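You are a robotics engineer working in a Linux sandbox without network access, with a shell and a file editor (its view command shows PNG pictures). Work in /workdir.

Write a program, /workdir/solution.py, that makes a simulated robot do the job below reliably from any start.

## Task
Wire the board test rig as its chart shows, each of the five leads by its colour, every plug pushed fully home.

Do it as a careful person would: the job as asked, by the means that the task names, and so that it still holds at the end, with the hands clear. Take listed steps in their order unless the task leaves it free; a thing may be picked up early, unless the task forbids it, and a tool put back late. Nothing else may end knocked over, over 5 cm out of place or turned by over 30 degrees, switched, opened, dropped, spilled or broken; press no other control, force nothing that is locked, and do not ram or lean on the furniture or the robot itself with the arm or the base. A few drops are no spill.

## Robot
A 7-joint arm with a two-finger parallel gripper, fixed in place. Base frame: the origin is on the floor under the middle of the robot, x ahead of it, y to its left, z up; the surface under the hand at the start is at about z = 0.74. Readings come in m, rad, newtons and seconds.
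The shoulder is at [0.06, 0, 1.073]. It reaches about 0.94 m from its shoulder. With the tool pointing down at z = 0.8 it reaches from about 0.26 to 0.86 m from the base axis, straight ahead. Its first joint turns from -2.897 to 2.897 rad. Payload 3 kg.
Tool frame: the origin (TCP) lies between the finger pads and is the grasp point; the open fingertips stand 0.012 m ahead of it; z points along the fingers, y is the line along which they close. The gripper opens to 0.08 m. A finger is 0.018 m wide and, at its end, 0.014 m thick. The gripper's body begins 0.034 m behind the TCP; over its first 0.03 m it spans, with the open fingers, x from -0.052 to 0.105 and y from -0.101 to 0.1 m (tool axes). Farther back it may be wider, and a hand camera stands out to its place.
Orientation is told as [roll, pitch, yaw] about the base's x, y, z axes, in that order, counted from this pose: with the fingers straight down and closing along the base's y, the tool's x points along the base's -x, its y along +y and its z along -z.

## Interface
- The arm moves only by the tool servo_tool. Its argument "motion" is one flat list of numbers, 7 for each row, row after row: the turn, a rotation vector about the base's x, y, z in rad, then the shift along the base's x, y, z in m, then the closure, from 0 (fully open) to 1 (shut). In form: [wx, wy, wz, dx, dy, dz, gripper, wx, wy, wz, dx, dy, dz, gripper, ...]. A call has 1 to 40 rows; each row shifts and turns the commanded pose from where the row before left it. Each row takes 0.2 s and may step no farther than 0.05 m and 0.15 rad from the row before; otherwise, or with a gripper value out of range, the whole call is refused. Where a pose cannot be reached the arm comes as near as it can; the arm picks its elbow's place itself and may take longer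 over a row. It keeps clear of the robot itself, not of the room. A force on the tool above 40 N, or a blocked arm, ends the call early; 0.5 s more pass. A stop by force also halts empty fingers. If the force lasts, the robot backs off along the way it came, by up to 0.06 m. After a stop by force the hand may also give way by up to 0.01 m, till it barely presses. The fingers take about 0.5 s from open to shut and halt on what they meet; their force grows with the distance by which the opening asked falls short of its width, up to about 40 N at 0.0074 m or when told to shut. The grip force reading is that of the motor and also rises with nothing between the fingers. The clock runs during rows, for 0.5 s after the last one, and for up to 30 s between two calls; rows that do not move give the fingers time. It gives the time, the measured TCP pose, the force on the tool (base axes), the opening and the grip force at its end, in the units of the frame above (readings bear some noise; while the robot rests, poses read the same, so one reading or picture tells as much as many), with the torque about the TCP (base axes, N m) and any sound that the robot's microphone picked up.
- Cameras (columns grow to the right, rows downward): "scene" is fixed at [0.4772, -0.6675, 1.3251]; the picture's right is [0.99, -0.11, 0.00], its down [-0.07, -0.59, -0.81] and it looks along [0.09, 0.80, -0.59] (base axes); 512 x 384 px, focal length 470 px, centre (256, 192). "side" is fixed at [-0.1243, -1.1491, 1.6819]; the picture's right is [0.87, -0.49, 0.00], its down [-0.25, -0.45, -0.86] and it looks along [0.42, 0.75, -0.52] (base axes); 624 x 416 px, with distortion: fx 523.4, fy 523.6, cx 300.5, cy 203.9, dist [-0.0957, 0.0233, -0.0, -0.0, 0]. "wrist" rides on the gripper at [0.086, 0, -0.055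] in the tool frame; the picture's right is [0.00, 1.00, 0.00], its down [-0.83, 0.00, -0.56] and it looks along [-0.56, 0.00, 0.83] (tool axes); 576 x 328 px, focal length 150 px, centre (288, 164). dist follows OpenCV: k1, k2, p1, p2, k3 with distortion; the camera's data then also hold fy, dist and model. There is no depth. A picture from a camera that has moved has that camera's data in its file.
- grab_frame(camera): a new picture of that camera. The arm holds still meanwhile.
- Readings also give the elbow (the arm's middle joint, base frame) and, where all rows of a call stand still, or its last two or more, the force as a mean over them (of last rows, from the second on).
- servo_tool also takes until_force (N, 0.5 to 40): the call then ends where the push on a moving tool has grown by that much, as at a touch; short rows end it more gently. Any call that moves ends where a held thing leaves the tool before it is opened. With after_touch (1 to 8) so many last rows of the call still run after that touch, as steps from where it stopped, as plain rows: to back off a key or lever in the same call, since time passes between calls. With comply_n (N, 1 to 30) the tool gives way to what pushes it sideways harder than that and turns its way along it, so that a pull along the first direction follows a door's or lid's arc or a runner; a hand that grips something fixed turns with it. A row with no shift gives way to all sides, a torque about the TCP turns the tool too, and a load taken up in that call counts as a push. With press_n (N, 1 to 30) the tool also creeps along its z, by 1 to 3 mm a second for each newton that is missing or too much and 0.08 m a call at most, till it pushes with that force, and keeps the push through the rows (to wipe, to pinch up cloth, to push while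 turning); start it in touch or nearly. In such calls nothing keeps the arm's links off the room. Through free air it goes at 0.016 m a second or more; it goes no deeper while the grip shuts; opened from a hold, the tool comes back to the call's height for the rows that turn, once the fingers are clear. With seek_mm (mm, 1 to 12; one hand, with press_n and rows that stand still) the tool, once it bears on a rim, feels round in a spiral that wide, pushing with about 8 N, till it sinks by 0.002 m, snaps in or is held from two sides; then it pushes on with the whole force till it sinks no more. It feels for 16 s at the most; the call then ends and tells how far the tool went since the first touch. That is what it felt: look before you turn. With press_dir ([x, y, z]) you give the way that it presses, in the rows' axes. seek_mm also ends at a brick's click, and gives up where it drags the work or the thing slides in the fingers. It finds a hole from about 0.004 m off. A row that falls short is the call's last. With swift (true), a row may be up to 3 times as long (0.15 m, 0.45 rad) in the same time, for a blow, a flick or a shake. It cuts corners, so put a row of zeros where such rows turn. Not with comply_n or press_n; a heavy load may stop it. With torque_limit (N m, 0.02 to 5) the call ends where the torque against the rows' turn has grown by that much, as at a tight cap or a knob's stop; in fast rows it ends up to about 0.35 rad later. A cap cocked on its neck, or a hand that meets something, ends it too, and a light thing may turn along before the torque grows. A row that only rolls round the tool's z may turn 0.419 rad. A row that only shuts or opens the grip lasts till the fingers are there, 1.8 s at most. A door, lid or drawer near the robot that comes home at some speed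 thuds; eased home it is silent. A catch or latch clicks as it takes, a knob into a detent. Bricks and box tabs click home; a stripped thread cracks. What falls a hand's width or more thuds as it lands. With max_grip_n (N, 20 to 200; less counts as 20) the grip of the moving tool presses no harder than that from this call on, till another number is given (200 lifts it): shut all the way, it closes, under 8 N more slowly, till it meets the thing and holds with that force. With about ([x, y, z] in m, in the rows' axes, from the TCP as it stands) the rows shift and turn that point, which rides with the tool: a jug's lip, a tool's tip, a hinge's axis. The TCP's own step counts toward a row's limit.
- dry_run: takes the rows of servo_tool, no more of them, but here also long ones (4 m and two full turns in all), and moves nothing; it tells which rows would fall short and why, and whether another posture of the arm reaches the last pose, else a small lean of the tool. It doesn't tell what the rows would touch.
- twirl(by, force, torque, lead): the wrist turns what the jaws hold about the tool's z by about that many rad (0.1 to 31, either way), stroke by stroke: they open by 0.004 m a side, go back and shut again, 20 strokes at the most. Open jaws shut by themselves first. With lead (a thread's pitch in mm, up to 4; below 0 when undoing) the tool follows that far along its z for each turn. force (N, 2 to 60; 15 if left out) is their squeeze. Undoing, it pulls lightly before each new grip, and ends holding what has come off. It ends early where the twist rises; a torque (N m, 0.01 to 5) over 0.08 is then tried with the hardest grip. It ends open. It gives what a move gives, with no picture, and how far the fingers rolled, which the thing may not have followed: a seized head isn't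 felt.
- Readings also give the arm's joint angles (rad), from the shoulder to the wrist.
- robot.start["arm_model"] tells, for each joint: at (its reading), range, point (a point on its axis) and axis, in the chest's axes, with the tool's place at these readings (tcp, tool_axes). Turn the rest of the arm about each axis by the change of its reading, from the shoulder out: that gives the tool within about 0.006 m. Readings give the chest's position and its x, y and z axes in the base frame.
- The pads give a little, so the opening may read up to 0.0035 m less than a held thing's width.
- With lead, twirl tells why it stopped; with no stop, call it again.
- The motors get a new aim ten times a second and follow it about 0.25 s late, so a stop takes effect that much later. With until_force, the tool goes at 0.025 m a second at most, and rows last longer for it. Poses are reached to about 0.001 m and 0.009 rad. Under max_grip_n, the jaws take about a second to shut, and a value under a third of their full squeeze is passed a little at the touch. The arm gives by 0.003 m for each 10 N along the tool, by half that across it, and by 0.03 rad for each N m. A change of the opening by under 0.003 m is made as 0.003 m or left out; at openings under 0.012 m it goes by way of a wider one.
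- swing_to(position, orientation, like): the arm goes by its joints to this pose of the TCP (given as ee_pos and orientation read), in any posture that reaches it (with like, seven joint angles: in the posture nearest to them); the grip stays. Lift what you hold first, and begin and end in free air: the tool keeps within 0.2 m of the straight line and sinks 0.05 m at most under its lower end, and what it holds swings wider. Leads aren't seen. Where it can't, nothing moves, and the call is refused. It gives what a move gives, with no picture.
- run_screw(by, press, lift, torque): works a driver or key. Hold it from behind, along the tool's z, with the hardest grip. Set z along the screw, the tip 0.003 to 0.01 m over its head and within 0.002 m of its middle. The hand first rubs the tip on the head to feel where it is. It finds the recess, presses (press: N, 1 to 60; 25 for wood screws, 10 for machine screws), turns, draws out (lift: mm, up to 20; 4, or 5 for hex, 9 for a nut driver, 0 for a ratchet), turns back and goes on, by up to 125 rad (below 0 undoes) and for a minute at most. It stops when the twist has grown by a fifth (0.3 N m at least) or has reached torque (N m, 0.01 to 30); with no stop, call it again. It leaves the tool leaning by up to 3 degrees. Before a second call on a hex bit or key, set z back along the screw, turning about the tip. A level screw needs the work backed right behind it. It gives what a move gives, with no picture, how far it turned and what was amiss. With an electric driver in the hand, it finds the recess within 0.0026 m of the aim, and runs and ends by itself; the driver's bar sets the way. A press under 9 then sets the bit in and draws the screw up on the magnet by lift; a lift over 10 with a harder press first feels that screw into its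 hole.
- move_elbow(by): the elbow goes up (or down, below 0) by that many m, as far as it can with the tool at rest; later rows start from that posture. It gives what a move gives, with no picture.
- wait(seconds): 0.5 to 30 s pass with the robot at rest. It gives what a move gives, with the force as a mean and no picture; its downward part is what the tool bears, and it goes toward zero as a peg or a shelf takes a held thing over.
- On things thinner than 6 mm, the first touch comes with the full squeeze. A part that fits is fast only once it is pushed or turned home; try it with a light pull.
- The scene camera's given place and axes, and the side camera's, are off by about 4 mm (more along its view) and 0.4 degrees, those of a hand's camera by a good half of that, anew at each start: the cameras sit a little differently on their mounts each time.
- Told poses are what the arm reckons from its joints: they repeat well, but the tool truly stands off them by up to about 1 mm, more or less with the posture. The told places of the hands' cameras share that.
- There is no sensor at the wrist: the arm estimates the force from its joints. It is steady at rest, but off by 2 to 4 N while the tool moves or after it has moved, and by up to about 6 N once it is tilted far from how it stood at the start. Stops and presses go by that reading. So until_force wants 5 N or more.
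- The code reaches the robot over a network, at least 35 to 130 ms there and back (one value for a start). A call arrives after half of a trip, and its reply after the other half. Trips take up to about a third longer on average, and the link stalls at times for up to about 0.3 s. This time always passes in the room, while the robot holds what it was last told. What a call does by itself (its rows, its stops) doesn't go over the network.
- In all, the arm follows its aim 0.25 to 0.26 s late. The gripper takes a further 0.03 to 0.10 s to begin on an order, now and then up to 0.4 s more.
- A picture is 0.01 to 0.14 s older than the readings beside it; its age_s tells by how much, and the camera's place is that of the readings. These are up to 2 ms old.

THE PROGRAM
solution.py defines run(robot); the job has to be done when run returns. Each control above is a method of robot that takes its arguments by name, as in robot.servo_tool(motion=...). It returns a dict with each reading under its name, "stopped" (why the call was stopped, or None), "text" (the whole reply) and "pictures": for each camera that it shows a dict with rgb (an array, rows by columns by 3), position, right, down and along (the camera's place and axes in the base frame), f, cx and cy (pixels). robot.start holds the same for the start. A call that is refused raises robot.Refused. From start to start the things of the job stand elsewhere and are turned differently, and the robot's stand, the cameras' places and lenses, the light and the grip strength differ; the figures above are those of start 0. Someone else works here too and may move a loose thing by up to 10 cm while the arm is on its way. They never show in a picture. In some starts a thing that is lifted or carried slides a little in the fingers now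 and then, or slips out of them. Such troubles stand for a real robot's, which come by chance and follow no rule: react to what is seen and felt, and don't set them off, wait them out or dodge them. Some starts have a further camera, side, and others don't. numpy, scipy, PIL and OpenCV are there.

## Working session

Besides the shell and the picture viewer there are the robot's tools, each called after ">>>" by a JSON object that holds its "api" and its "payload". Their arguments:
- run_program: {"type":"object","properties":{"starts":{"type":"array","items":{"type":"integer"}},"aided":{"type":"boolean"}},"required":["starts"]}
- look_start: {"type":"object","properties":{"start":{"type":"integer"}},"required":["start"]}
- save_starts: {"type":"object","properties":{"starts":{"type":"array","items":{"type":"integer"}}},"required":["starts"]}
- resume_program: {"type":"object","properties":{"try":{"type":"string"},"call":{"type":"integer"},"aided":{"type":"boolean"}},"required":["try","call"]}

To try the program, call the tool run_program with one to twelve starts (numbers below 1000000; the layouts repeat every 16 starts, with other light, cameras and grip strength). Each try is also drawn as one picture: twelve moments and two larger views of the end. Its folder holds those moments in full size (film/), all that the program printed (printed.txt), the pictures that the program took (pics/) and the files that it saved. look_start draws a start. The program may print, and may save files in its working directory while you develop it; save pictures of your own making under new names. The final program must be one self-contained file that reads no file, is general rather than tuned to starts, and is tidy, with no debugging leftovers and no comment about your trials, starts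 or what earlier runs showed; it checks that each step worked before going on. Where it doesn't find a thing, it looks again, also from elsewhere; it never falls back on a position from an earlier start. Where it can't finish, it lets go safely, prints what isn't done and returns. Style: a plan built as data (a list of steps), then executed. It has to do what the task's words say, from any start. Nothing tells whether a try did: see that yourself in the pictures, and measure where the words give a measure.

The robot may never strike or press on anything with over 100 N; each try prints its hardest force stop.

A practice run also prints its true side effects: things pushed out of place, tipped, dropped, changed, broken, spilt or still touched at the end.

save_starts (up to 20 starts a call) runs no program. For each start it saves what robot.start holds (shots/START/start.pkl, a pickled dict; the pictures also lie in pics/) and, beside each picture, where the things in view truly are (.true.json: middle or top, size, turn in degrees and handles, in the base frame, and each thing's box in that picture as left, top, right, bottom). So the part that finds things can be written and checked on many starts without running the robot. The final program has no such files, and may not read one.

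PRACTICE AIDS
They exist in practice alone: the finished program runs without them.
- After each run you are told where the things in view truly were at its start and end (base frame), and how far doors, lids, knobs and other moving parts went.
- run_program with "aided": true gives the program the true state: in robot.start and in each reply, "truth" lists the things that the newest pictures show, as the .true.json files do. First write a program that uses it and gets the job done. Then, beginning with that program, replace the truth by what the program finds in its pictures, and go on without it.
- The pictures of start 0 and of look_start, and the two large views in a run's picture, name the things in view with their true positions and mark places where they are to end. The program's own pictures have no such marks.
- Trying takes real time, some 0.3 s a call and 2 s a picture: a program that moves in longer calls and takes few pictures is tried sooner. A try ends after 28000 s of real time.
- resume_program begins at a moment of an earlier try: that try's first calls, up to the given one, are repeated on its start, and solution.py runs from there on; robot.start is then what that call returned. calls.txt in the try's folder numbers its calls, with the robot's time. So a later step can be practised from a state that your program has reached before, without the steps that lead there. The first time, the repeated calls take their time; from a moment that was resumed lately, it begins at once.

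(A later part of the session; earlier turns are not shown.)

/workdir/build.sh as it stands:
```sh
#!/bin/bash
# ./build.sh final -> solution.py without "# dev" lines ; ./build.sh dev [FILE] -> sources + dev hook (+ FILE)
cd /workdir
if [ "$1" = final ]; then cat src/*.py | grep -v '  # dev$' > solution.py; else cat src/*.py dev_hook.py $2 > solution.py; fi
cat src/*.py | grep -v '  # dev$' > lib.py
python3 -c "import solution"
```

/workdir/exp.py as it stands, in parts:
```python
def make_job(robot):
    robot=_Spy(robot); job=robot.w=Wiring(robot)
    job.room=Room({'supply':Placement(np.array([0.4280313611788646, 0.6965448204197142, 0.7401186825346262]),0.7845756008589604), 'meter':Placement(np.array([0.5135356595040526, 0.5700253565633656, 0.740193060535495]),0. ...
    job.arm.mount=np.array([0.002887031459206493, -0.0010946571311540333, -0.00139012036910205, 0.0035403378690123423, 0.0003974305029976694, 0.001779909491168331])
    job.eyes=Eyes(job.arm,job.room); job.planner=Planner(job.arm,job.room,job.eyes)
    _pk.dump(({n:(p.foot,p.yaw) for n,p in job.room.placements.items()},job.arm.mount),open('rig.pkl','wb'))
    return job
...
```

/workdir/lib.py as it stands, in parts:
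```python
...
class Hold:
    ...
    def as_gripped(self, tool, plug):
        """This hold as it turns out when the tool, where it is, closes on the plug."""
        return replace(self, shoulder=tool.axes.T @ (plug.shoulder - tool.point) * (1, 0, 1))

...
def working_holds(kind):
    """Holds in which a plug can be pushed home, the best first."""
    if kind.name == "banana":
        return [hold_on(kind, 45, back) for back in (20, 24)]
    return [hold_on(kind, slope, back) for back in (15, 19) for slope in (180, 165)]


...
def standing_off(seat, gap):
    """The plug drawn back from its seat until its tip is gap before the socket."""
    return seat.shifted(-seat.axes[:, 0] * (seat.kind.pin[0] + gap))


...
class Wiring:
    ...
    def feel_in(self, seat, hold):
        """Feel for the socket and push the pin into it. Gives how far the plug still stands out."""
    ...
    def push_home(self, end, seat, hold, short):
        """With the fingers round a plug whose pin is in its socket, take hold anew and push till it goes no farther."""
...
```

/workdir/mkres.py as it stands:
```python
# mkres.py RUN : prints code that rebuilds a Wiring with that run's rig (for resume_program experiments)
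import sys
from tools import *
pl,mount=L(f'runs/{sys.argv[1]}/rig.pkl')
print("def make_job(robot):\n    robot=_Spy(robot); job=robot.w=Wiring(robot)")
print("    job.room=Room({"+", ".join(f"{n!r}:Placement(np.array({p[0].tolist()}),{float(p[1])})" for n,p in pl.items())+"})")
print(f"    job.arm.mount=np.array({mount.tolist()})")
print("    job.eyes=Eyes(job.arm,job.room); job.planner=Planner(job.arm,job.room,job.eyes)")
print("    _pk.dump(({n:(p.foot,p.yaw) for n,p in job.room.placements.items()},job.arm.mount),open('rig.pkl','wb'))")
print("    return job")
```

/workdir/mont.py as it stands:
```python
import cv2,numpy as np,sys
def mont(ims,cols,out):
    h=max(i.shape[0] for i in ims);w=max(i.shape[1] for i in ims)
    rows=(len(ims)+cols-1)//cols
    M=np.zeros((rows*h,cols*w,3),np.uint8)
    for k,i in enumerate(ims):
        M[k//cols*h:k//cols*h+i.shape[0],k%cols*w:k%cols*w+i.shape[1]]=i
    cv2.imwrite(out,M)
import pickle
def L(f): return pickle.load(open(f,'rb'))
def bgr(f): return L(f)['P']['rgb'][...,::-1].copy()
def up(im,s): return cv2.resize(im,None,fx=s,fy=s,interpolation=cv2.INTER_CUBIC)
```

```bash
cd /workdir && awk '$2>862 && $2<905' runs/019_start3/calls.txt | awk '{printf "%s %s %s; ", $1,$2,substr($4,1,5)}'; python3 -c "
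from tools import *
d=L('runs/019_start3/v108.pkl'); print(d['q'],d['p'],d['ori'],d['t'])
d=L('runs/019_start3/v132.pkl'); print(d['q'],d['p'],d['ori'],d['t'])
st=L('shots/3/start.pkl'); print([j['range'] for j in st['arm_model']['joints']] if 'joints' in st['arm_model'] else st['arm_model'])"
```

```text
713 862.3 servo; 714 863.1 servo; 715 863.2 grab_; 716 864.2 servo; 717 865.0 servo; 718 865.9 servo; 719 866.7 servo; 720 867.5 servo; 721 868.3 servo; 722 869.1 servo; 723 869.9 servo; 724 870.6 servo; 725 871.5 servo; 726 872.2 servo; 727 873.0 servo; 728 873.8 servo; 729 875.7 servo; 730 876.5 servo; 731 877.9 servo; 732 878.7 servo; 733 879.5 servo; 734 880.3 servo; 735 881.1 servo; 736 881.9 servo; 737 882.7 servo; 738 883.5 servo; 739 884.3 servo; 740 885.1 servo; 741 885.9 servo; 742 886.7 servo; 743 887.5 servo; 744 888.3 servo; 745 890.2 servo; 746 891.0 servo; 747 892.2 servo; 748 893.6 servo; 749 893.7 dry_r; 750 898.2 servo; 751 903.0 swing; 752 903.1 dry_r; [0.86, 0.82, -0.728, 2.264, -0.3, -0.565, 0.827] [0.6725, 0.1199, 0.8254] [0.005, -0.784, 0.0] 863.1
[-0.908, 1.028, 1.073, 2.126, -2.374, 0.719, 1.768] [0.6732, 0.1201, 0.8255] [0.003, -0.791, 0.004] 1071.9
{'at': [0.50615, -0.29601, 0.02321, 2.5049, 0.0082, 0.93253, 0.52273], 'range': [[-2.86234, 2.86234], [-1.72788, 1.72788], [-2.86234, 2.86234], [0.10472, 3.03687], [-2.86234, 2.86234], [-0.57596, 3.12414], [-3.64774, 2.07694]], 'point': [[0.06, 0.0, 0.0], [0.06, 0.0, 0.0], [-0.0206, -0.0447, 0.3023], [0.0475, -0.0048, 0.3263], [0.3568, 0.1745, 0.1638], [0.3568, 0.1745, 0.1638], [0.433, 0.2185, 0.0568]], 'axis': [[0.0, 0.0, 1.0], [-0.4848, 0.8746, 0.0], [-0.2551, -0.1414, 0.9565], [-0.5041, 0.8636, -0.0067], [0.6957, 0.4014, -0.5957], [-0.4998, 0.8661, -0.0001], [0.0001, -0.0001, -1.0]], 'slides': [False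, False, False, False, False, False, False], 'tcp': [0.4331, 0.2185, -0.0432], 'tool_axes': [[-1.0, -0.0006, -0.0001], [-0.0006, 1.0, -0.0001], [0.0001, -0.0001, -1.0]]}
```

```bash
cd /workdir && python3 - <<'E'
from tools import *
import glob
for run in ['015_start0','017_start2','017_start4','017_start5']+[f'019_start{s}' for s in (1,3,6,7,8,9)]:
    print(run)
    for f in sorted(glob.glob(f'runs/{run}/v*.pkl')):
        d=L(f)
        if d['tag'].startswith('hand') and d['tag'][5:] in('red','yellow','black'):
            q=d['q']; m=min(min(x-a,b-x) for x,(a,b) in zip(q,[[-2.862,2.862],[-1.728,1.728],[-2.862,2.862],[0.105,3.037],[-2.862,2.862],[-0.576,3.124],[-3.648,2.077]]))
            if m<0.25: print('  ',d['tag'][5:8],f"r{np.hypot(*d['p'][:2]):.2f} z{d['p'][2]:.2f}",np.round(d['ori'],2).tolist(),np.round(q,2).tolist(),f'{m:.2f}')
E
```

```text
015_start0
   red r0.71 z0.83 [-0.01, -0.79, 0.01] [-0.38, 0.77, 0.74, 2.0, -2.2, 0.59, 2.04] 0.03
   yel r0.69 z0.82 [-0.0, -0.78, -0.0] [-0.66, 0.76, 0.74, 2.04, -2.42, 0.44, 2.06] 0.02
017_start2
   red r0.78 z0.83 [0.0, -0.79, 0.79] [1.14, 0.86, -0.16, 1.84, 0.27, -0.33, 0.0] 0.24
   yel r0.78 z0.82 [0.01, -0.79, 0.77] [0.66, 0.87, 0.09, 1.84, 0.01, -0.35, -0.1] 0.22
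   bla r0.79 z0.82 [0.0, -0.79, 0.78] [0.63, 0.88, -0.0, 1.81, -0.34, -0.34, 0.21] 0.23
017_start4
   red r0.73 z0.83 [0.0, -0.79, 0.79] [1.33, 0.8, -0.25, 1.99, 0.33, -0.39, 0.08] 0.19
   yel r0.73 z0.82 [0.0, -0.78, 0.78] [0.54, 0.84, 0.43, 1.98, 0.57, -0.51, -0.69] 0.06
   bla r0.73 z0.82 [-0.0, -0.78, 0.79] [0.4, 0.86, 0.51, 1.99, 0.5, -0.51, -0.75] 0.07
017_start5
   yel r0.78 z0.82 [-0.0, -0.79, 0.78] [0.91, 0.87, -0.14, 1.85, -0.13, -0.36, 0.23] 0.22
   bla r0.78 z0.82 [0.0, -0.78, 0.78] [0.79, 0.86, -0.07, 1.84, -0.2, -0.34, 0.2] 0.23
019_start1
   red r0.72 z0.83 [-0.0, -0.79, 0.78] [1.26, 0.82, -0.48, 2.05, -0.32, -0.47, 0.63] 0.10
   yel r0.74 z0.82 [-0.0, -0.78, 0.79] [0.76, 0.81, -0.23, 1.97, -0.55, -0.49, 0.48] 0.09
   bla r0.75 z0.82 [-0.0, -0.79, 0.78] [0.65, 0.83, -0.21, 1.92, -0.68, -0.48, 0.54] 0.09
019_start3
   red r0.68 z0.83 [0.0, -0.78, 0.0] [0.86, 0.82, -0.73, 2.26, -0.3, -0.56, 0.83] 0.01
019_start6
   red r0.73 z0.83 [0.0, -0.78, 0.78] [1.1, 0.77, -0.06, 2.02, 0.37, -0.43, -0.11] 0.14
   yel r0.73 z0.82 [-0.01, -0.79, 0.79] [0.31, 0.89, 0.6, 1.98, 0.55, -0.53, -0.87] 0.04
   bla r0.74 z0.82 [0.0, -0.78, 0.78] [0.28, 0.86, 0.52, 2.0, 0.38, -0.47, -0.71] 0.10
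019_start7
   red r0.69 z0.83 [0.0, -0.79, 0.0] [0.73, 0.73, -0.38, 2.23, 0.23, -0.5, 0.28] 0.08
019_start8
   red r0.65 z0.78 [0.0, 0.78, -3.14] [-2.44, -0.68, 2.73, 2.0, -2.81, 0.23, 0.12] 0.05
019_start9
   bla r0.71 z0.78 [0.0, 0.79, -3.14] [-1.73, -1.17, 2.11, 1.98, -0.82, -0.33, -1.22] 0.25
   red r0.68 z0.78 [-0.0, 0.79, 3.14] [-2.02, -0.94, 2.53, 2.19, 0.22, -0.47, -2.49] 0.11
```

```bash
cd /workdir && python3 mkres.py 019_start3 > exp.py; cat >> exp.py <<'E'
def run(robot):
    job=make_job(robot); a=job.arm; a.width=0.0
    f=a.robot.servo_tool
    def sv(**k):
        r=f(**k); print('  ',np.round(np.array(k['motion']).reshape(-1,7).sum(0)[3:6]*1000,1),r['ee_pos'],r['orientation'],r['opening'],r['force'][2],r['joint angles'],r['text'].split('\n')[0][:100] if 'short' in r['text'] else ''); return r
    a.robot.servo_tool=sv
    seat=job.room.seat(("meter","A")); hold=working_holds(seat.kind)[0]
    hold=hold.as_gripped(a,standing_off(seat,0.015))
    try: job.push_home(("meter","A"),seat,hold,job.feel_in(seat,hold))
    except Trouble as t: print(t)
E
./build.sh dev exp.py
```

```text
(no output)
```

>>> {"api": "resume_program", "payload": {"try": "019_start3", "call": 714}}

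```text
start 3: the program ran to its end; ended at 897 s after 36 calls; force stops 0; side effects: none; picture: runs/020_start3/film.png
truly, at the start (base frame, m): red test lead middle [0.453, 0.173, 0.743]; red banana plug middle [0.419, 0.078, 0.746], turned 173.0 degrees; red banana plug middle [0.461, 0.073, 0.746], turned 173.0 degrees; yellow test lead middle [0.474, -0.093, 0.743]; yellow banana plug middle [0.402, -0.016, 0.746], turned 31.0 degrees; yellow banana plug middle [0.438, 0.006, 0.746], turned 31.0 degrees; black test lead middle [0.576, 0.05, 0.742]; black banana plug middle [0.582, -0.102, 0.746], turned -170.0 degrees; black banana plug middle [0.624, -0.095, 0.746], turned -170.0 degrees; white usb lead middle [0.498, -0.309, 0.742]; white wide usb plug middle [0.485, -0.213, 0.744], turned -5.0 degrees; white small usb plug middle [0.527, -0.217, 0.744], turned -5.0 degrees; blue usb lead middle [0.599, -0.329, 0.742]; blue wide usb plug middle [0.589, -0.228, 0.744], turned -6.0 degrees; blue small usb plug middle [0.63, -0.233, 0.744], turned -6.0 degrees
truly, at the end (base frame, m): red test lead middle [0.623, 0.151, 0.791]; red banana plug middle [0.683, 0.12, 0.787], turned 90.0 degrees; red banana plug middle [0.684, 0.202, 0.766], turned -90.0 degrees; yellow test lead middle [0.474, -0.093, 0.743]; yellow banana plug middle [0.402, -0.016, 0.746], turned 31.0 degrees; yellow banana plug middle [0.438, 0.006, 0.746], turned 31.0 degrees; black test lead middle [0.622, 0.326, 0.747]; black banana plug middle [0.684, 0.278, 0.766], turned -90.0 degrees; black banana plug middle [0.501, 0.355, 0.747], turned 155.0 degrees; white usb lead middle [0.585, -0.296, 0.747]; white wide usb plug middle [0.673, -0.335, 0.754],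 turned -90.0 degrees; white small usb plug middle [0.672, -0.257, 0.753], turned -90.0 degrees; blue usb lead middle [0.587, -0.18, 0.747]; blue wide usb plug middle [0.673, -0.213, 0.753], turned -90.0 degrees; blue small usb plug middle [0.662, -0.112, 0.753], turned -90.0 degrees
778, -0.009] 0.0113 10.3 [0.667, 0.815, -0.452, 2.234, 0.005, -0.574, 0.469] 
   [ 0.  0. -3.] [0.6726, 0.1196, 0.7948] [0.002, -0.782, -0.011] 0.0113 17.3 [0.667, 0.817, -0.452, 2.234, 0.009, -0.578, 0.469] 
   [ 0.  0. -3.] [0.6726, 0.1195, 0.7948] [0.002, -0.78, -0.011] 0.0113 17.2 [0.693, 0.827, -0.489, 2.234, -0.028, -0.578, 0.52] clock: 881.9
   [ 0.  0. -3.] [0.6726, 0.1195, 0.7948] [0.002, -0.782, -0.011] 0.0113 21.8 [0.695, 0.829, -0.489, 2.234, -0.024, -0.579, 0.52] 
   [ 0.   0.  -1.8] [0.6728, 0.1195, 0.7947] [0.001, -0.785, -0.011] 0.0113 26.0 [0.677, 0.824, -0.466, 2.232, -0.002, -0.583, 0.487] 
    push 5.9:0 5.8:6 5.3:12 4.8:14 4.8:14 0.8:11 0.7:18 0.7:18 0.7:23 0.6:27 | side [-0.1 -0.1] [3. 9.]
   [-0.8  0.1 15.6] [0.6731, 0.1195, 0.795] [-0.003, -0.77, -0.005] 0.0113 0.7 [0.674, 0.812, -0.464, 2.236, -0.009, -0.56, 0.483] 
   [0. 0. 0.] [0.6732, 0.1207, 0.7978] [-0.003, -0.77, -0.005] 0.0162 -0.2 [0.679, 0.803, -0.466, 2.239, -0.007, -0.555, 0.482] 
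   [0. 0. 2.] [0.673, 0.1208, 0.7999] [-0.003, -0.77, -0.005] 0.0165 -1.0 [0.681, 0.798, -0.468, 2.243, -0.009, -0.553, 0.48] 
   [0. 0. 0.] [0.6729, 0.1203, 0.8001] [-0.005, -0.77, -0.005] 0.0113 -0.6 [0.681, 0.798, -0.469, 2.243, -0.007, -0.553, 0.478] 
   [ 0.  0. -3.] [0.6729, 0.1204, 0.8] [-0.007, -0.772, -0.005] 0.0113 5.6 [0.682, 0.799, -0.469, 2.243, -0.003, -0.555, 0.478] 
   [ 0.  0. -3.] [0.6728, 0.1203, 0.7999] [-0.005, -0.775, -0.007] 0.0113 11.3 [0.682, 0.803, -0.469, 2.243, 0.0, -0.56, 0.478] 
   [ 0.  0. -3.] [0.6727, 0.1203, 0.7999] [-0.002, -0.778, -0.008] 0.0113 17.3 [0.682, 0.805, -0.468, 2.241, 0.002, -0.565, 0.478] 
   [ 0.  0. -3.] [0.6727, 0.1202, 0.7998] [0.0, -0.784, -0.01] 0.0113 23.5 [0.682, 0.808, -0.468, 2.241, 0.003, -0.572, 0.478] 
   [ 0.   0.  -1.3] [0.6727, 0.1201, 0.7997] [0.002, -0.785, -0.012] 0.0113 25.5 [0.682, 0.808, -0.468, 2.241, 0.005, -0.574, 0.48] 
    push 0.7:0 0.6:6 0.5:12 0.5:18 0.4:24 0.3:26 | side [-0.7 -0.2] [3. 7.]
   [-0.1  0.6 16.3] [0.6732, 0.1203, 0.8001] [-0.009, -0.768, -0.003] 0.0113 -6.1 [0.681, 0.796, -0.468, 2.243, -0.002, -0.55, 0.473] 
   [0. 0. 0.] [0.6732, 0.1202, 0.8001] [-0.01, -0.77, -0.001] 0.0174 -0.5 [0.681, 0.798, -0.468, 2.243, -0.002, -0.55, 0.471] 
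   [-20.8   0.3  21.6] [0.6523, 0.1217, 0.8242] [-0.009, -0.77, -0.001] 0.0174 -0.2 [0.735, 0.705, -0.496, 2.34, 0.019, -0.552, 0.447] 
   [-20.8   0.3  41.6] [0.6315, 0.1215, 0.8663] [-0.007, -0.771, -0.002] 0.0174 -0.9 [0.81, 0.559, -0.553, 2.454, 0.047, -0.518, 0.389]
```

```bash
cd /workdir && ls && cat build.sh && wc -l src/*
```

```text
base0.py
base1.py
build.sh
dev.py
dev_hook.py
dev_truth.py
ed.py
exp.py
exp_job.py
exp_truth.py
he0.pkl
hv.py
lay.py
lib.py
mkres.py
mont.py
old_g_eyes.py
old_h_job.py
pics
pl.sh
runs
sc.pkl
shots
show.py
solution.py
src
start0
t.py
t1.py
t2.py
t_ck.py
t_ck2.py
t_ck3.py
t_cl.py
t_cov.py
t_sc.py
t_sc2.py
t_sc3.py
t_seat.py
t_top.py
t_tr.py
t_v.py
tools.py
v
#!/bin/bash
# ./build.sh final -> solution.py without "# dev" lines ; ./build.sh dev [FILE] -> sources + dev hook (+ FILE)
cd /workdir
if [ "$1" = final ]; then cat src/*.py | grep -v '  # dev$' > solution.py; else cat src/*.py dev_hook.py $2 > solution.py; fi
cat src/*.py | grep -v '  # dev$' > lib.py
python3 -c "import solution"
  112 src/a_head.py
  218 src/b_geom.py
  123 src/c_rig.py
  118 src/c_room.py
  116 src/d_arm.py
   81 src/e_survey.py
  291 src/f_plugs.py
  178 src/g_eyes.py
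  496 src/h_job.py
 1733 total
```

```bash
cd /workdir && cat src/a_head.py src/b_geom.py src/d_arm.py
```

```text
"""Wire the board test rig as its chart shows.

The wrist camera finds the five instruments and their sockets, which also calibrates the camera.
Each plug is then found, fitted in 3-D, picked up, pushed home by feel and checked by eye.
"""
import itertools
import math
from dataclasses import dataclass, replace
from functools import cached_property

import cv2
import numpy as np
from scipy import ndimage
from scipy.optimize import least_squares
from scipy.spatial.transform import Rotation

MM = 0.001
UP = np.array([0.0, 0.0, 1.0])
TABLE_Z = 0.74
rad = math.radians

# ---------------------------------------------------------------- what the things look like

GREY, WHITE, DARK, METAL = (150, 150, 150), (235, 235, 232), (40, 40, 42), (170, 170, 170)
RED, GREEN, ORANGE, BEIGE = (200, 50, 50), (50, 130, 70), (215, 115, 45), (175, 170, 152)


@dataclass(frozen=True)
class Socket:
    """A socket in its instrument's axes (mm): depth behind the front, left of the middle, height."""
    place: tuple
    kind: str
    on_top: bool = False
    colour: tuple = DARK


@dataclass(frozen=True)
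class Instrument:
    """A box of size (depth, width, height) in mm, with its usual place (depth, left) beside the meter.

    Marks on its top are (near, far, right, left, colour); juts are boxes (low, high) that stand out from it.
    """
    size: tuple
    colour: tuple
    row_place: tuple
    marks: tuple
    sockets: dict
    juts: tuple = ()


INSTRUMENTS = {
    "supply": Instrument(
        (150, 130, 110), BEIGE, (29, 150), ((50, 130, -42, 42, (130, 127, 114)),),
        {"-": Socket((0, 38, 26.2), "banana"), "GND": Socket((0, 0, 26.2), "banana", colour=GREEN),
         "+": Socket((0, -38, 26.2), "banana", colour=RED)},
        (((-15, -53, 55), (0, -31, 102)),)),
    "meter": Instrument(
        (158, 90, 37), ORANGE, (0, 0),
        ((6, 152, -41, 41, (75, 75, 80)), (118, 147, -34, 34, (170, 185, 155)), (59, 101, -21, 21, (50, 50, 52))),
        {"A": Socket((17, 29, 36.5), "banana", True, RED), "COM": Socket((17, 0, 36.5), "banana", True),
         "V": Socket((17, -29, 36.5), "banana", True, RED)},
        (((54, -26, 37), (106, 26, 52)),)),
    "board": Instrument(
        (110, 140, 28), (115, 117, 125), (9, -160),
        ((52, 102, -52, 52, (50, 85, 55)), (60, 92, 50, 64, WHITE), (60, 92, -64, -50, WHITE), (6, 14, -55, -29, WHITE)),
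        {"BAT+": Socket((16, 48.2, 28.5), "banana", True, RED), "BAT-": Socket((16, 10, 28.5), "banana", True),
         "USB": Socket((0, -42, 13.3), "small")},
        (((50, -66, 28), (104, 66, 46)),)),
    "tester": Instrument(
        (55, 92, 30), (60, 60, 62), (19, -325),
        ((27, 50, -29, 29, (35, 40, 55)), (7, 15, 9, 35, (190, 190, 190)), (7, 15, -29, -15, (190, 190, 190))),
        {"OUT": Socket((0, 22, 13.3), "wide"), "IN": Socket((0, -22, 13.3), "small")}),
    "hub": Instrument(
        (70, 84, 34), WHITE, (19, -445), (),
        {"5V": Socket((0, 20, 14.2), "wide"), "9V": Socket((0, -20, 14.2), "wide")}),
}
PORT_OPENINGS = {"wide": (12.8, 5.2), "small": (9.0, 3.0)}
CHART_BOX = (165, -520, 0), (330, 300, 280)


@dataclass(frozen=True)
class PlugKind:
    """Length, width and height (m) of a plug's body and of its pin."""
    name: str
    body: tuple
    pin: tuple


PLUG_KINDS = {kind.name: kind for kind in (
    PlugKind("banana", (0.028, 0.0111, 0.0111), (0.014, 0.004, 0.004)),
    PlugKind("wide", (0.025, 0.0151, 0.0083), (0.010, 0.012, 0.0045)),
    PlugKind("small", (0.024, 0.012, 0.0073), (0.007, 0.0083, 0.0025)))}
CABLE = PlugKind("cable", (0.016, 0.0038, 0.0038), (0.0, 0.0, 0.0))


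@dataclass(frozen=True)
class Lead:
    """A lead's colour, its length (m), and the two sockets that the chart gives it."""
    name: str
    colour: tuple
    length: float
    ends: tuple


CHART = {lead.name: lead for lead in (
    Lead("black", DARK, 0.52, (("supply", "-"), ("board", "BAT-"))),
    Lead("red", (173, 49, 45), 0.31, (("supply", "+"), ("meter", "A"))),
    Lead("yellow", (203, 165, 37), 0.34, (("meter", "COM"), ("board", "BAT+"))),
    Lead("blue", (58, 88, 157), 0.32, (("board", "USB"), ("tester", "OUT"))),
    Lead("white", WHITE, 0.32, (("tester", "IN"), ("hub", "5V"))))}
LEAD_IN = {end: lead for lead in CHART.values() for end in lead.ends}


# ---------------------------------------------------------------- geometry and pictures

FINGERS_DOWN = np.diag([-1.0, 1.0, -1.0])


def unit(vector):
    return np.asarray(vector, float) / np.linalg.norm(vector)


def heading(angle):
    return np.array([math.cos(angle), math.sin(angle), 0.0])


def bearing(vector):
    return math.atan2(vector[1], vector[0])


def wrap(angle):
    return (angle + math.pi) % (2 * math.pi) - math.pi


def turn(rotation_vector):
    return Rotation.from_rotvec(rotation_vector).as_matrix()


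def turn_between(start, end):
    return Rotation.from_matrix(end @ start.T).as_rotvec()


@dataclass(frozen=True)
class Pose:
    """A pose of the tool. At yaw 0 the camera is on the robot's side; a positive tilt lowers the camera."""
    point: np.ndarray
    yaw: float
    tilt: float = 0.0

    @property
    def axes(self):
        return turn(UP * self.yaw) @ turn([0.0, -self.tilt, 0.0]) @ FINGERS_DOWN

    def shifted(self, shift):
        return replace(self, point=self.point + shift)

    def at_height(self, height):
        return self.shifted(UP * (height - self.point[2]))

    def within_wrist(self):
        """The same pose, with the yaw that lies nearest to the middle of the wrist's range."""
        middle = bearing(self.point) + rad(45)
        return replace(self, yaw=middle + wrap(self.yaw - middle))

    def toward(self, other, share):
        return Pose(self.point + (other.point - self.point) * share, self.yaw + (other.yaw - self.yaw) * share,
                    self.tilt + (other.tilt - self.tilt) * share)


def between(start, end, step, swing):
    """Poses after start up to end, at most step (m) and swing (rad) apart."""
    angle = math.hypot(end.yaw - start.yaw, end.tilt - start.tilt)
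    count = max(1, math.ceil(max(np.linalg.norm(end.point - start.point) / step, angle / swing)))
    return [start.toward(end, k / count) for k in range(1, count + 1)]


@dataclass(frozen=True)
class Plug:
    """A plug's pose: the middle of its body's front, its pin's bearing and dip below level, and its roll."""
    kind: PlugKind
    shoulder: np.ndarray
    yaw: float
    dip: float = 0.0
    roll: float = 0.0

    @cached_property
    def axes(self):
        """Columns: along the pin, to its left, and above it."""
        return Rotation.from_euler("xyz", (self.roll, self.dip, self.yaw)).as_matrix()

    def point(self, ahead, left=0.0, above=0.0):
        return self.shoulder + self.axes @ (ahead, left, above)

    @property
    def middle(self):
        return self.point(-self.kind.body[0] / 2)

    def shifted(self, shift):
        return replace(self, shoulder=self.shoulder + shift)

    @classmethod
    def about(cls, kind, middle, *angles):
        """The plug whose body has its middle there."""
        plug = cls(kind, np.asarray(middle, float), *angles)
        return plug.shifted(plug.axes[:, 0] * kind.body[0] / 2)


@dataclass(frozen=True)
class Hold:
    """How a plug sits in the fingers: its shoulder in the tool's axes, and its pin's slope from the tool's x to z."""
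    shoulder: np.ndarray
    slope: float

    @classmethod
    def of(cls, slope, back, above):
        """The hold whose grasp point lies back from the plug's shoulder and above its axis."""
        along = np.array([math.cos(slope), 0.0, math.sin(slope)])
        down = np.array([-along[2], 0.0, along[0]]) * math.copysign(1.0, along[0])
        return cls(along * back + down * above, slope)

    def as_gripped(self, tool, plug):
        """This hold as it turns out when the tool, where it is, closes on the plug."""
        return replace(self, shoulder=tool.axes.T @ (plug.shoulder - tool.point) * (1, 0, 1))

    def pose_for(self, plug):
        """The tool's pose that goes with this pose of the plug."""
        if self.slope < math.pi / 2:
            pose = Pose(plug.shoulder, plug.yaw + math.pi, plug.dip - self.slope)
        else:
            pose = Pose(plug.shoulder, plug.yaw, math.pi - self.slope - plug.dip)
        return pose.shifted(-pose.axes @ self.shoulder).within_wrist()

    def plug_at(self, pose, kind):
        """The plug's pose that goes with this pose of the tool."""
        shoulder = pose.point + pose.axes @ self.shoulder
        if self.slope < math.pi / 2:
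            return Plug(kind, shoulder, pose.yaw + math.pi, pose.tilt + self.slope)
        return Plug(kind, shoulder, pose.yaw, math.pi - self.slope - pose.tilt)


CAMERA_PLACE = np.array([0.086, 0.0, -0.055])
CAMERA_SLANT = rad(34.2)
CAMERA_AXES = np.array([[0.0, 1.0, 0.0], [-math.cos(CAMERA_SLANT), 0.0, -math.sin(CAMERA_SLANT)],
                        [-math.sin(CAMERA_SLANT), 0.0, math.cos(CAMERA_SLANT)]])


def looking_at(target, yaw, slant, distance):
    """The tool pose whose camera sees target from that distance, slant off the vertical, in the picture's middle."""
    sight = heading(yaw) * math.sin(slant) - UP * math.cos(slant)
    pose = Pose(target - sight * distance, yaw, slant - CAMERA_SLANT)
    return pose.shifted(-pose.axes @ CAMERA_PLACE).within_wrist()


def bench_colour(pixels):
    """The commonest light, nearly grey colour: the bench's."""
    light = pixels.mean(axis=1)
    tint = (pixels[:, [0, 2]] + 5) / (pixels[:, 1:2] + 5)
    chosen = (np.abs(tint - 1).max(axis=1) < 0.35) & (light > 0.6 * np.percentile(light, 80))
    return np.median(pixels[chosen] if chosen.any() else pixels, axis=0).astype(np.float32)


def tones(rgb):
    """Brightness and two colour differences, weighted for matching drawings against pictures."""
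    return rgb @ np.float32([[0.2, 1.0, 0.5], [0.3, -1.0, 0.5], [0.1, 0.0, -1.0]])


class View:
    """A wrist picture with the camera's pose, corrected by the mount's error (shift, turn) in the camera's axes."""

    def __init__(self, picture, mount, opening):
        self.focal = picture["f"]
        self.middle = np.array([picture["cx"], picture["cy"]]) - 0.5
        self.told_place = np.array(picture["position"], float)
        self.told_axes = Rotation.from_matrix([picture["right"], picture["down"], picture["along"]]).as_matrix()
        self.correct(mount)
        rgb = np.asarray(picture["rgb"], np.float32)
        self.room = self.clear_of_hand(rgb.shape[:2], opening)
        gain = GREY[0] / bench_colour(rgb[self.room > 0])
        self.rgb, self.brightest = rgb * gain, 248 * gain.mean()

    def correct(self, mount):
        self.place = self.told_place + self.told_axes.T @ mount[:3]
        self.axes = turn(mount[3:]) @ self.told_axes

    def project(self, points):
        local = (points - self.place) @ self.axes.T
        return self.middle + self.focal * local[..., :2] / np.maximum(local[..., 2:], 1e-4)

    def ray(self, pixels):
        flat = (np.asarray(pixels, float) - self.middle) / self.focal
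        return np.concatenate([flat, np.ones_like(flat[..., :1])], -1) @ self.axes

    def sample(self, image, points, outside=0.0):
        """The values of image (this view's size) at a 2-D array of points."""
        pixels = self.project(points).astype(np.float32)
        return cv2.remap(image, pixels[..., 0], pixels[..., 1], cv2.INTER_LINEAR, borderValue=(outside,) * 3)

    def clear_of_hand(self, shape, opening):
        """1 where the picture shows the room, 0 where it shows the fingers or the gripper's body."""
        mask = np.ones(shape, np.uint8)
        for side in (-1, 1):
            corners = [(x, side * (opening / 2 + y), z) for x in (-0.012, 0.013)
                       for y, z in ((-0.003, 0.016), (0.017, 0.016), (-0.003, -0.036), (0.032, -0.036))]
            local = (np.array(corners) - CAMERA_PLACE) @ CAMERA_AXES.T
            outline = self.middle + self.focal * local[:, :2] / local[:, 2:]
            cv2.fillConvexPoly(mask, cv2.convexHull(outline.round().astype(np.int32)), 0)
        mask[int(self.middle[1] + 0.62 * self.focal):] = 0
        return mask.astype(np.float32)


def plane(origin, row_axis, column_axis, rows, columns):
    """Points of a plane as a 2-D array, at the given distances along its two axes."""
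    return origin + rows[:, None, None] * row_axis + columns[None, :, None] * column_axis


def span(low, high, step):
    return low + step * np.arange(round((high - low) / step) + 1)


def best_match(image, template):
    """The correlation of the best match and its (row, column), to a fraction of a cell."""
    score = cv2.matchTemplate(image, template, cv2.TM_CCOEFF_NORMED)
    peak = np.array(np.unravel_index(score.argmax(), score.shape))
    place = peak.astype(float)
    for axis, step in enumerate(np.eye(2, dtype=int)):
        if 0 < peak[axis] < score.shape[axis] - 1:
            before, here, after = score[tuple(peak - step)], score[tuple(peak)], score[tuple(peak + step)]
            place[axis] += 0.5 * (before - after) / min(before - 2 * here + after, -1e-9)
    return float(score.max()), place


# ---------------------------------------------------------------- the arm

FULL_OPENING = 0.08


class Trouble(Exception):
    """A step did not work."""


class Arm:
    """Moves the tool through Poses and keeps the newest readings."""

    def __init__(self, robot):
        self.robot = robot
        self.mount = np.zeros(6)
        self.width = FULL_OPENING
        self.aim = Pose(np.zeros(3), 0.0)
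        self.first_joints = [float(angle) for angle in robot.start["joint angles"]]
        self.read(robot.start)
        self.take_measured()

    def read(self, reply):
        self.point = np.array(reply["ee_pos"], float)
        self.axes = Rotation.from_euler("xyz", reply["orientation"]).as_matrix() @ FINGERS_DOWN
        self.force = np.array(reply["force"], float)
        self.opening = reply["opening"]
        self.stopped = reply["stopped"]

    @property
    def pose(self):
        """The measured pose."""
        yaw = self.aim.yaw + wrap(bearing(self.axes[:, 1]) - math.pi / 2 - self.aim.yaw)
        fingers = self.axes[:, 2]
        return Pose(self.point, yaw, math.atan2(fingers @ heading(yaw), -fingers[2]))

    def take_measured(self):
        """Count the next rows from where the tool is."""
        self.aim, self.aim_axes = self.pose, self.axes

    def rows(self, poses):
        """The rows that lead from pose to pose."""
        rows, point, axes = [], self.aim.point, self.aim_axes
        closure = min(1.0, max(0.0, 1 - self.width / FULL_OPENING))
        for pose in poses:
            rows += [*turn_between(axes, pose.axes), *(pose.point - point), closure]
            point, axes = pose.point, pose.axes
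        return [float(x) for x in rows]

    def steps(self, poses, step, swing):
        return [pose for start, end in zip((self.aim, *poses), poses) for pose in between(start, end, step, swing)]

    def can_reach(self, *poses):
        """Whether the arm can follow this way from where it is."""
        try:
            reply = self.robot.dry_run(motion=self.rows(self.steps(poses, 0.4, 1.2)))
        except self.robot.Refused:
            return False
        return "fall short" not in reply["text"]

    def move(self, *poses, step=0.03, swing=0.11, **options):
        """Go through the poses. Gives False if the arm stopped or fell short on the way."""
        way = self.steps(poses, step, swing)
        if np.linalg.norm(turn_between(self.aim_axes, self.aim.axes)) > 0.03:
            way = [self.aim] + way
        for first in range(0, len(way), 40):
            batch = way[first:first + 40]
            self.read(self.robot.servo_tool(motion=self.rows(batch), **options))
            self.aim, self.aim_axes = batch[-1], batch[-1].axes
            if self.stopped or self.is_off_aim():
                if not self.stopped: print('    [short]', (self.point - self.aim.point) * 1000, self.force, self.robot.last['joint angles'], self.robot.last['text'][:150])  # dev
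                self.take_measured()
                return False
        return True

    def is_off_aim(self):
        yielded = np.linalg.norm(self.force) * 0.0006
        return (np.linalg.norm(self.point - self.aim.point) > 0.005 + yielded
                or np.linalg.norm(turn_between(self.axes, self.aim_axes)) > 0.08)

    def go(self, *poses, **options):
        if not self.move(*poses, **options):
            raise Trouble(self.stopped or "the arm fell short of its goal")

    def settle(self, goal):
        """Bring the measured pose to the goal."""
        self.go(goal, step=0.008, swing=0.05)
        for _ in range(3):
            if np.linalg.norm(self.point - goal.point) < 0.0004:
                break
            self.take_measured()
            self.go(goal)
        self.take_measured()

    def grip(self, width):
        self.width = width
        self.move(self.aim, self.aim, self.aim)

    def is_holding(self):
        return self.width == 0 and self.opening > 0.001

    def unwind(self):
        """Keep the tool's pose, but take the posture nearest to the one in which the arm began."""
        orientation = Rotation.from_matrix(self.aim.axes @ FINGERS_DOWN).as_euler("xyz")
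        try:
            self.read(self.robot.swing_to(position=self.aim.point.tolist(), orientation=orientation.tolist(),
                                          like=self.first_joints))
        except self.robot.Refused:
            return
        self.take_measured()

    def look(self):
        self.move(self.aim)
        picture = self.robot.grab_frame(camera="wrist")["pictures"]["wrist"]
        return View(picture, self.mount, self.opening)
```

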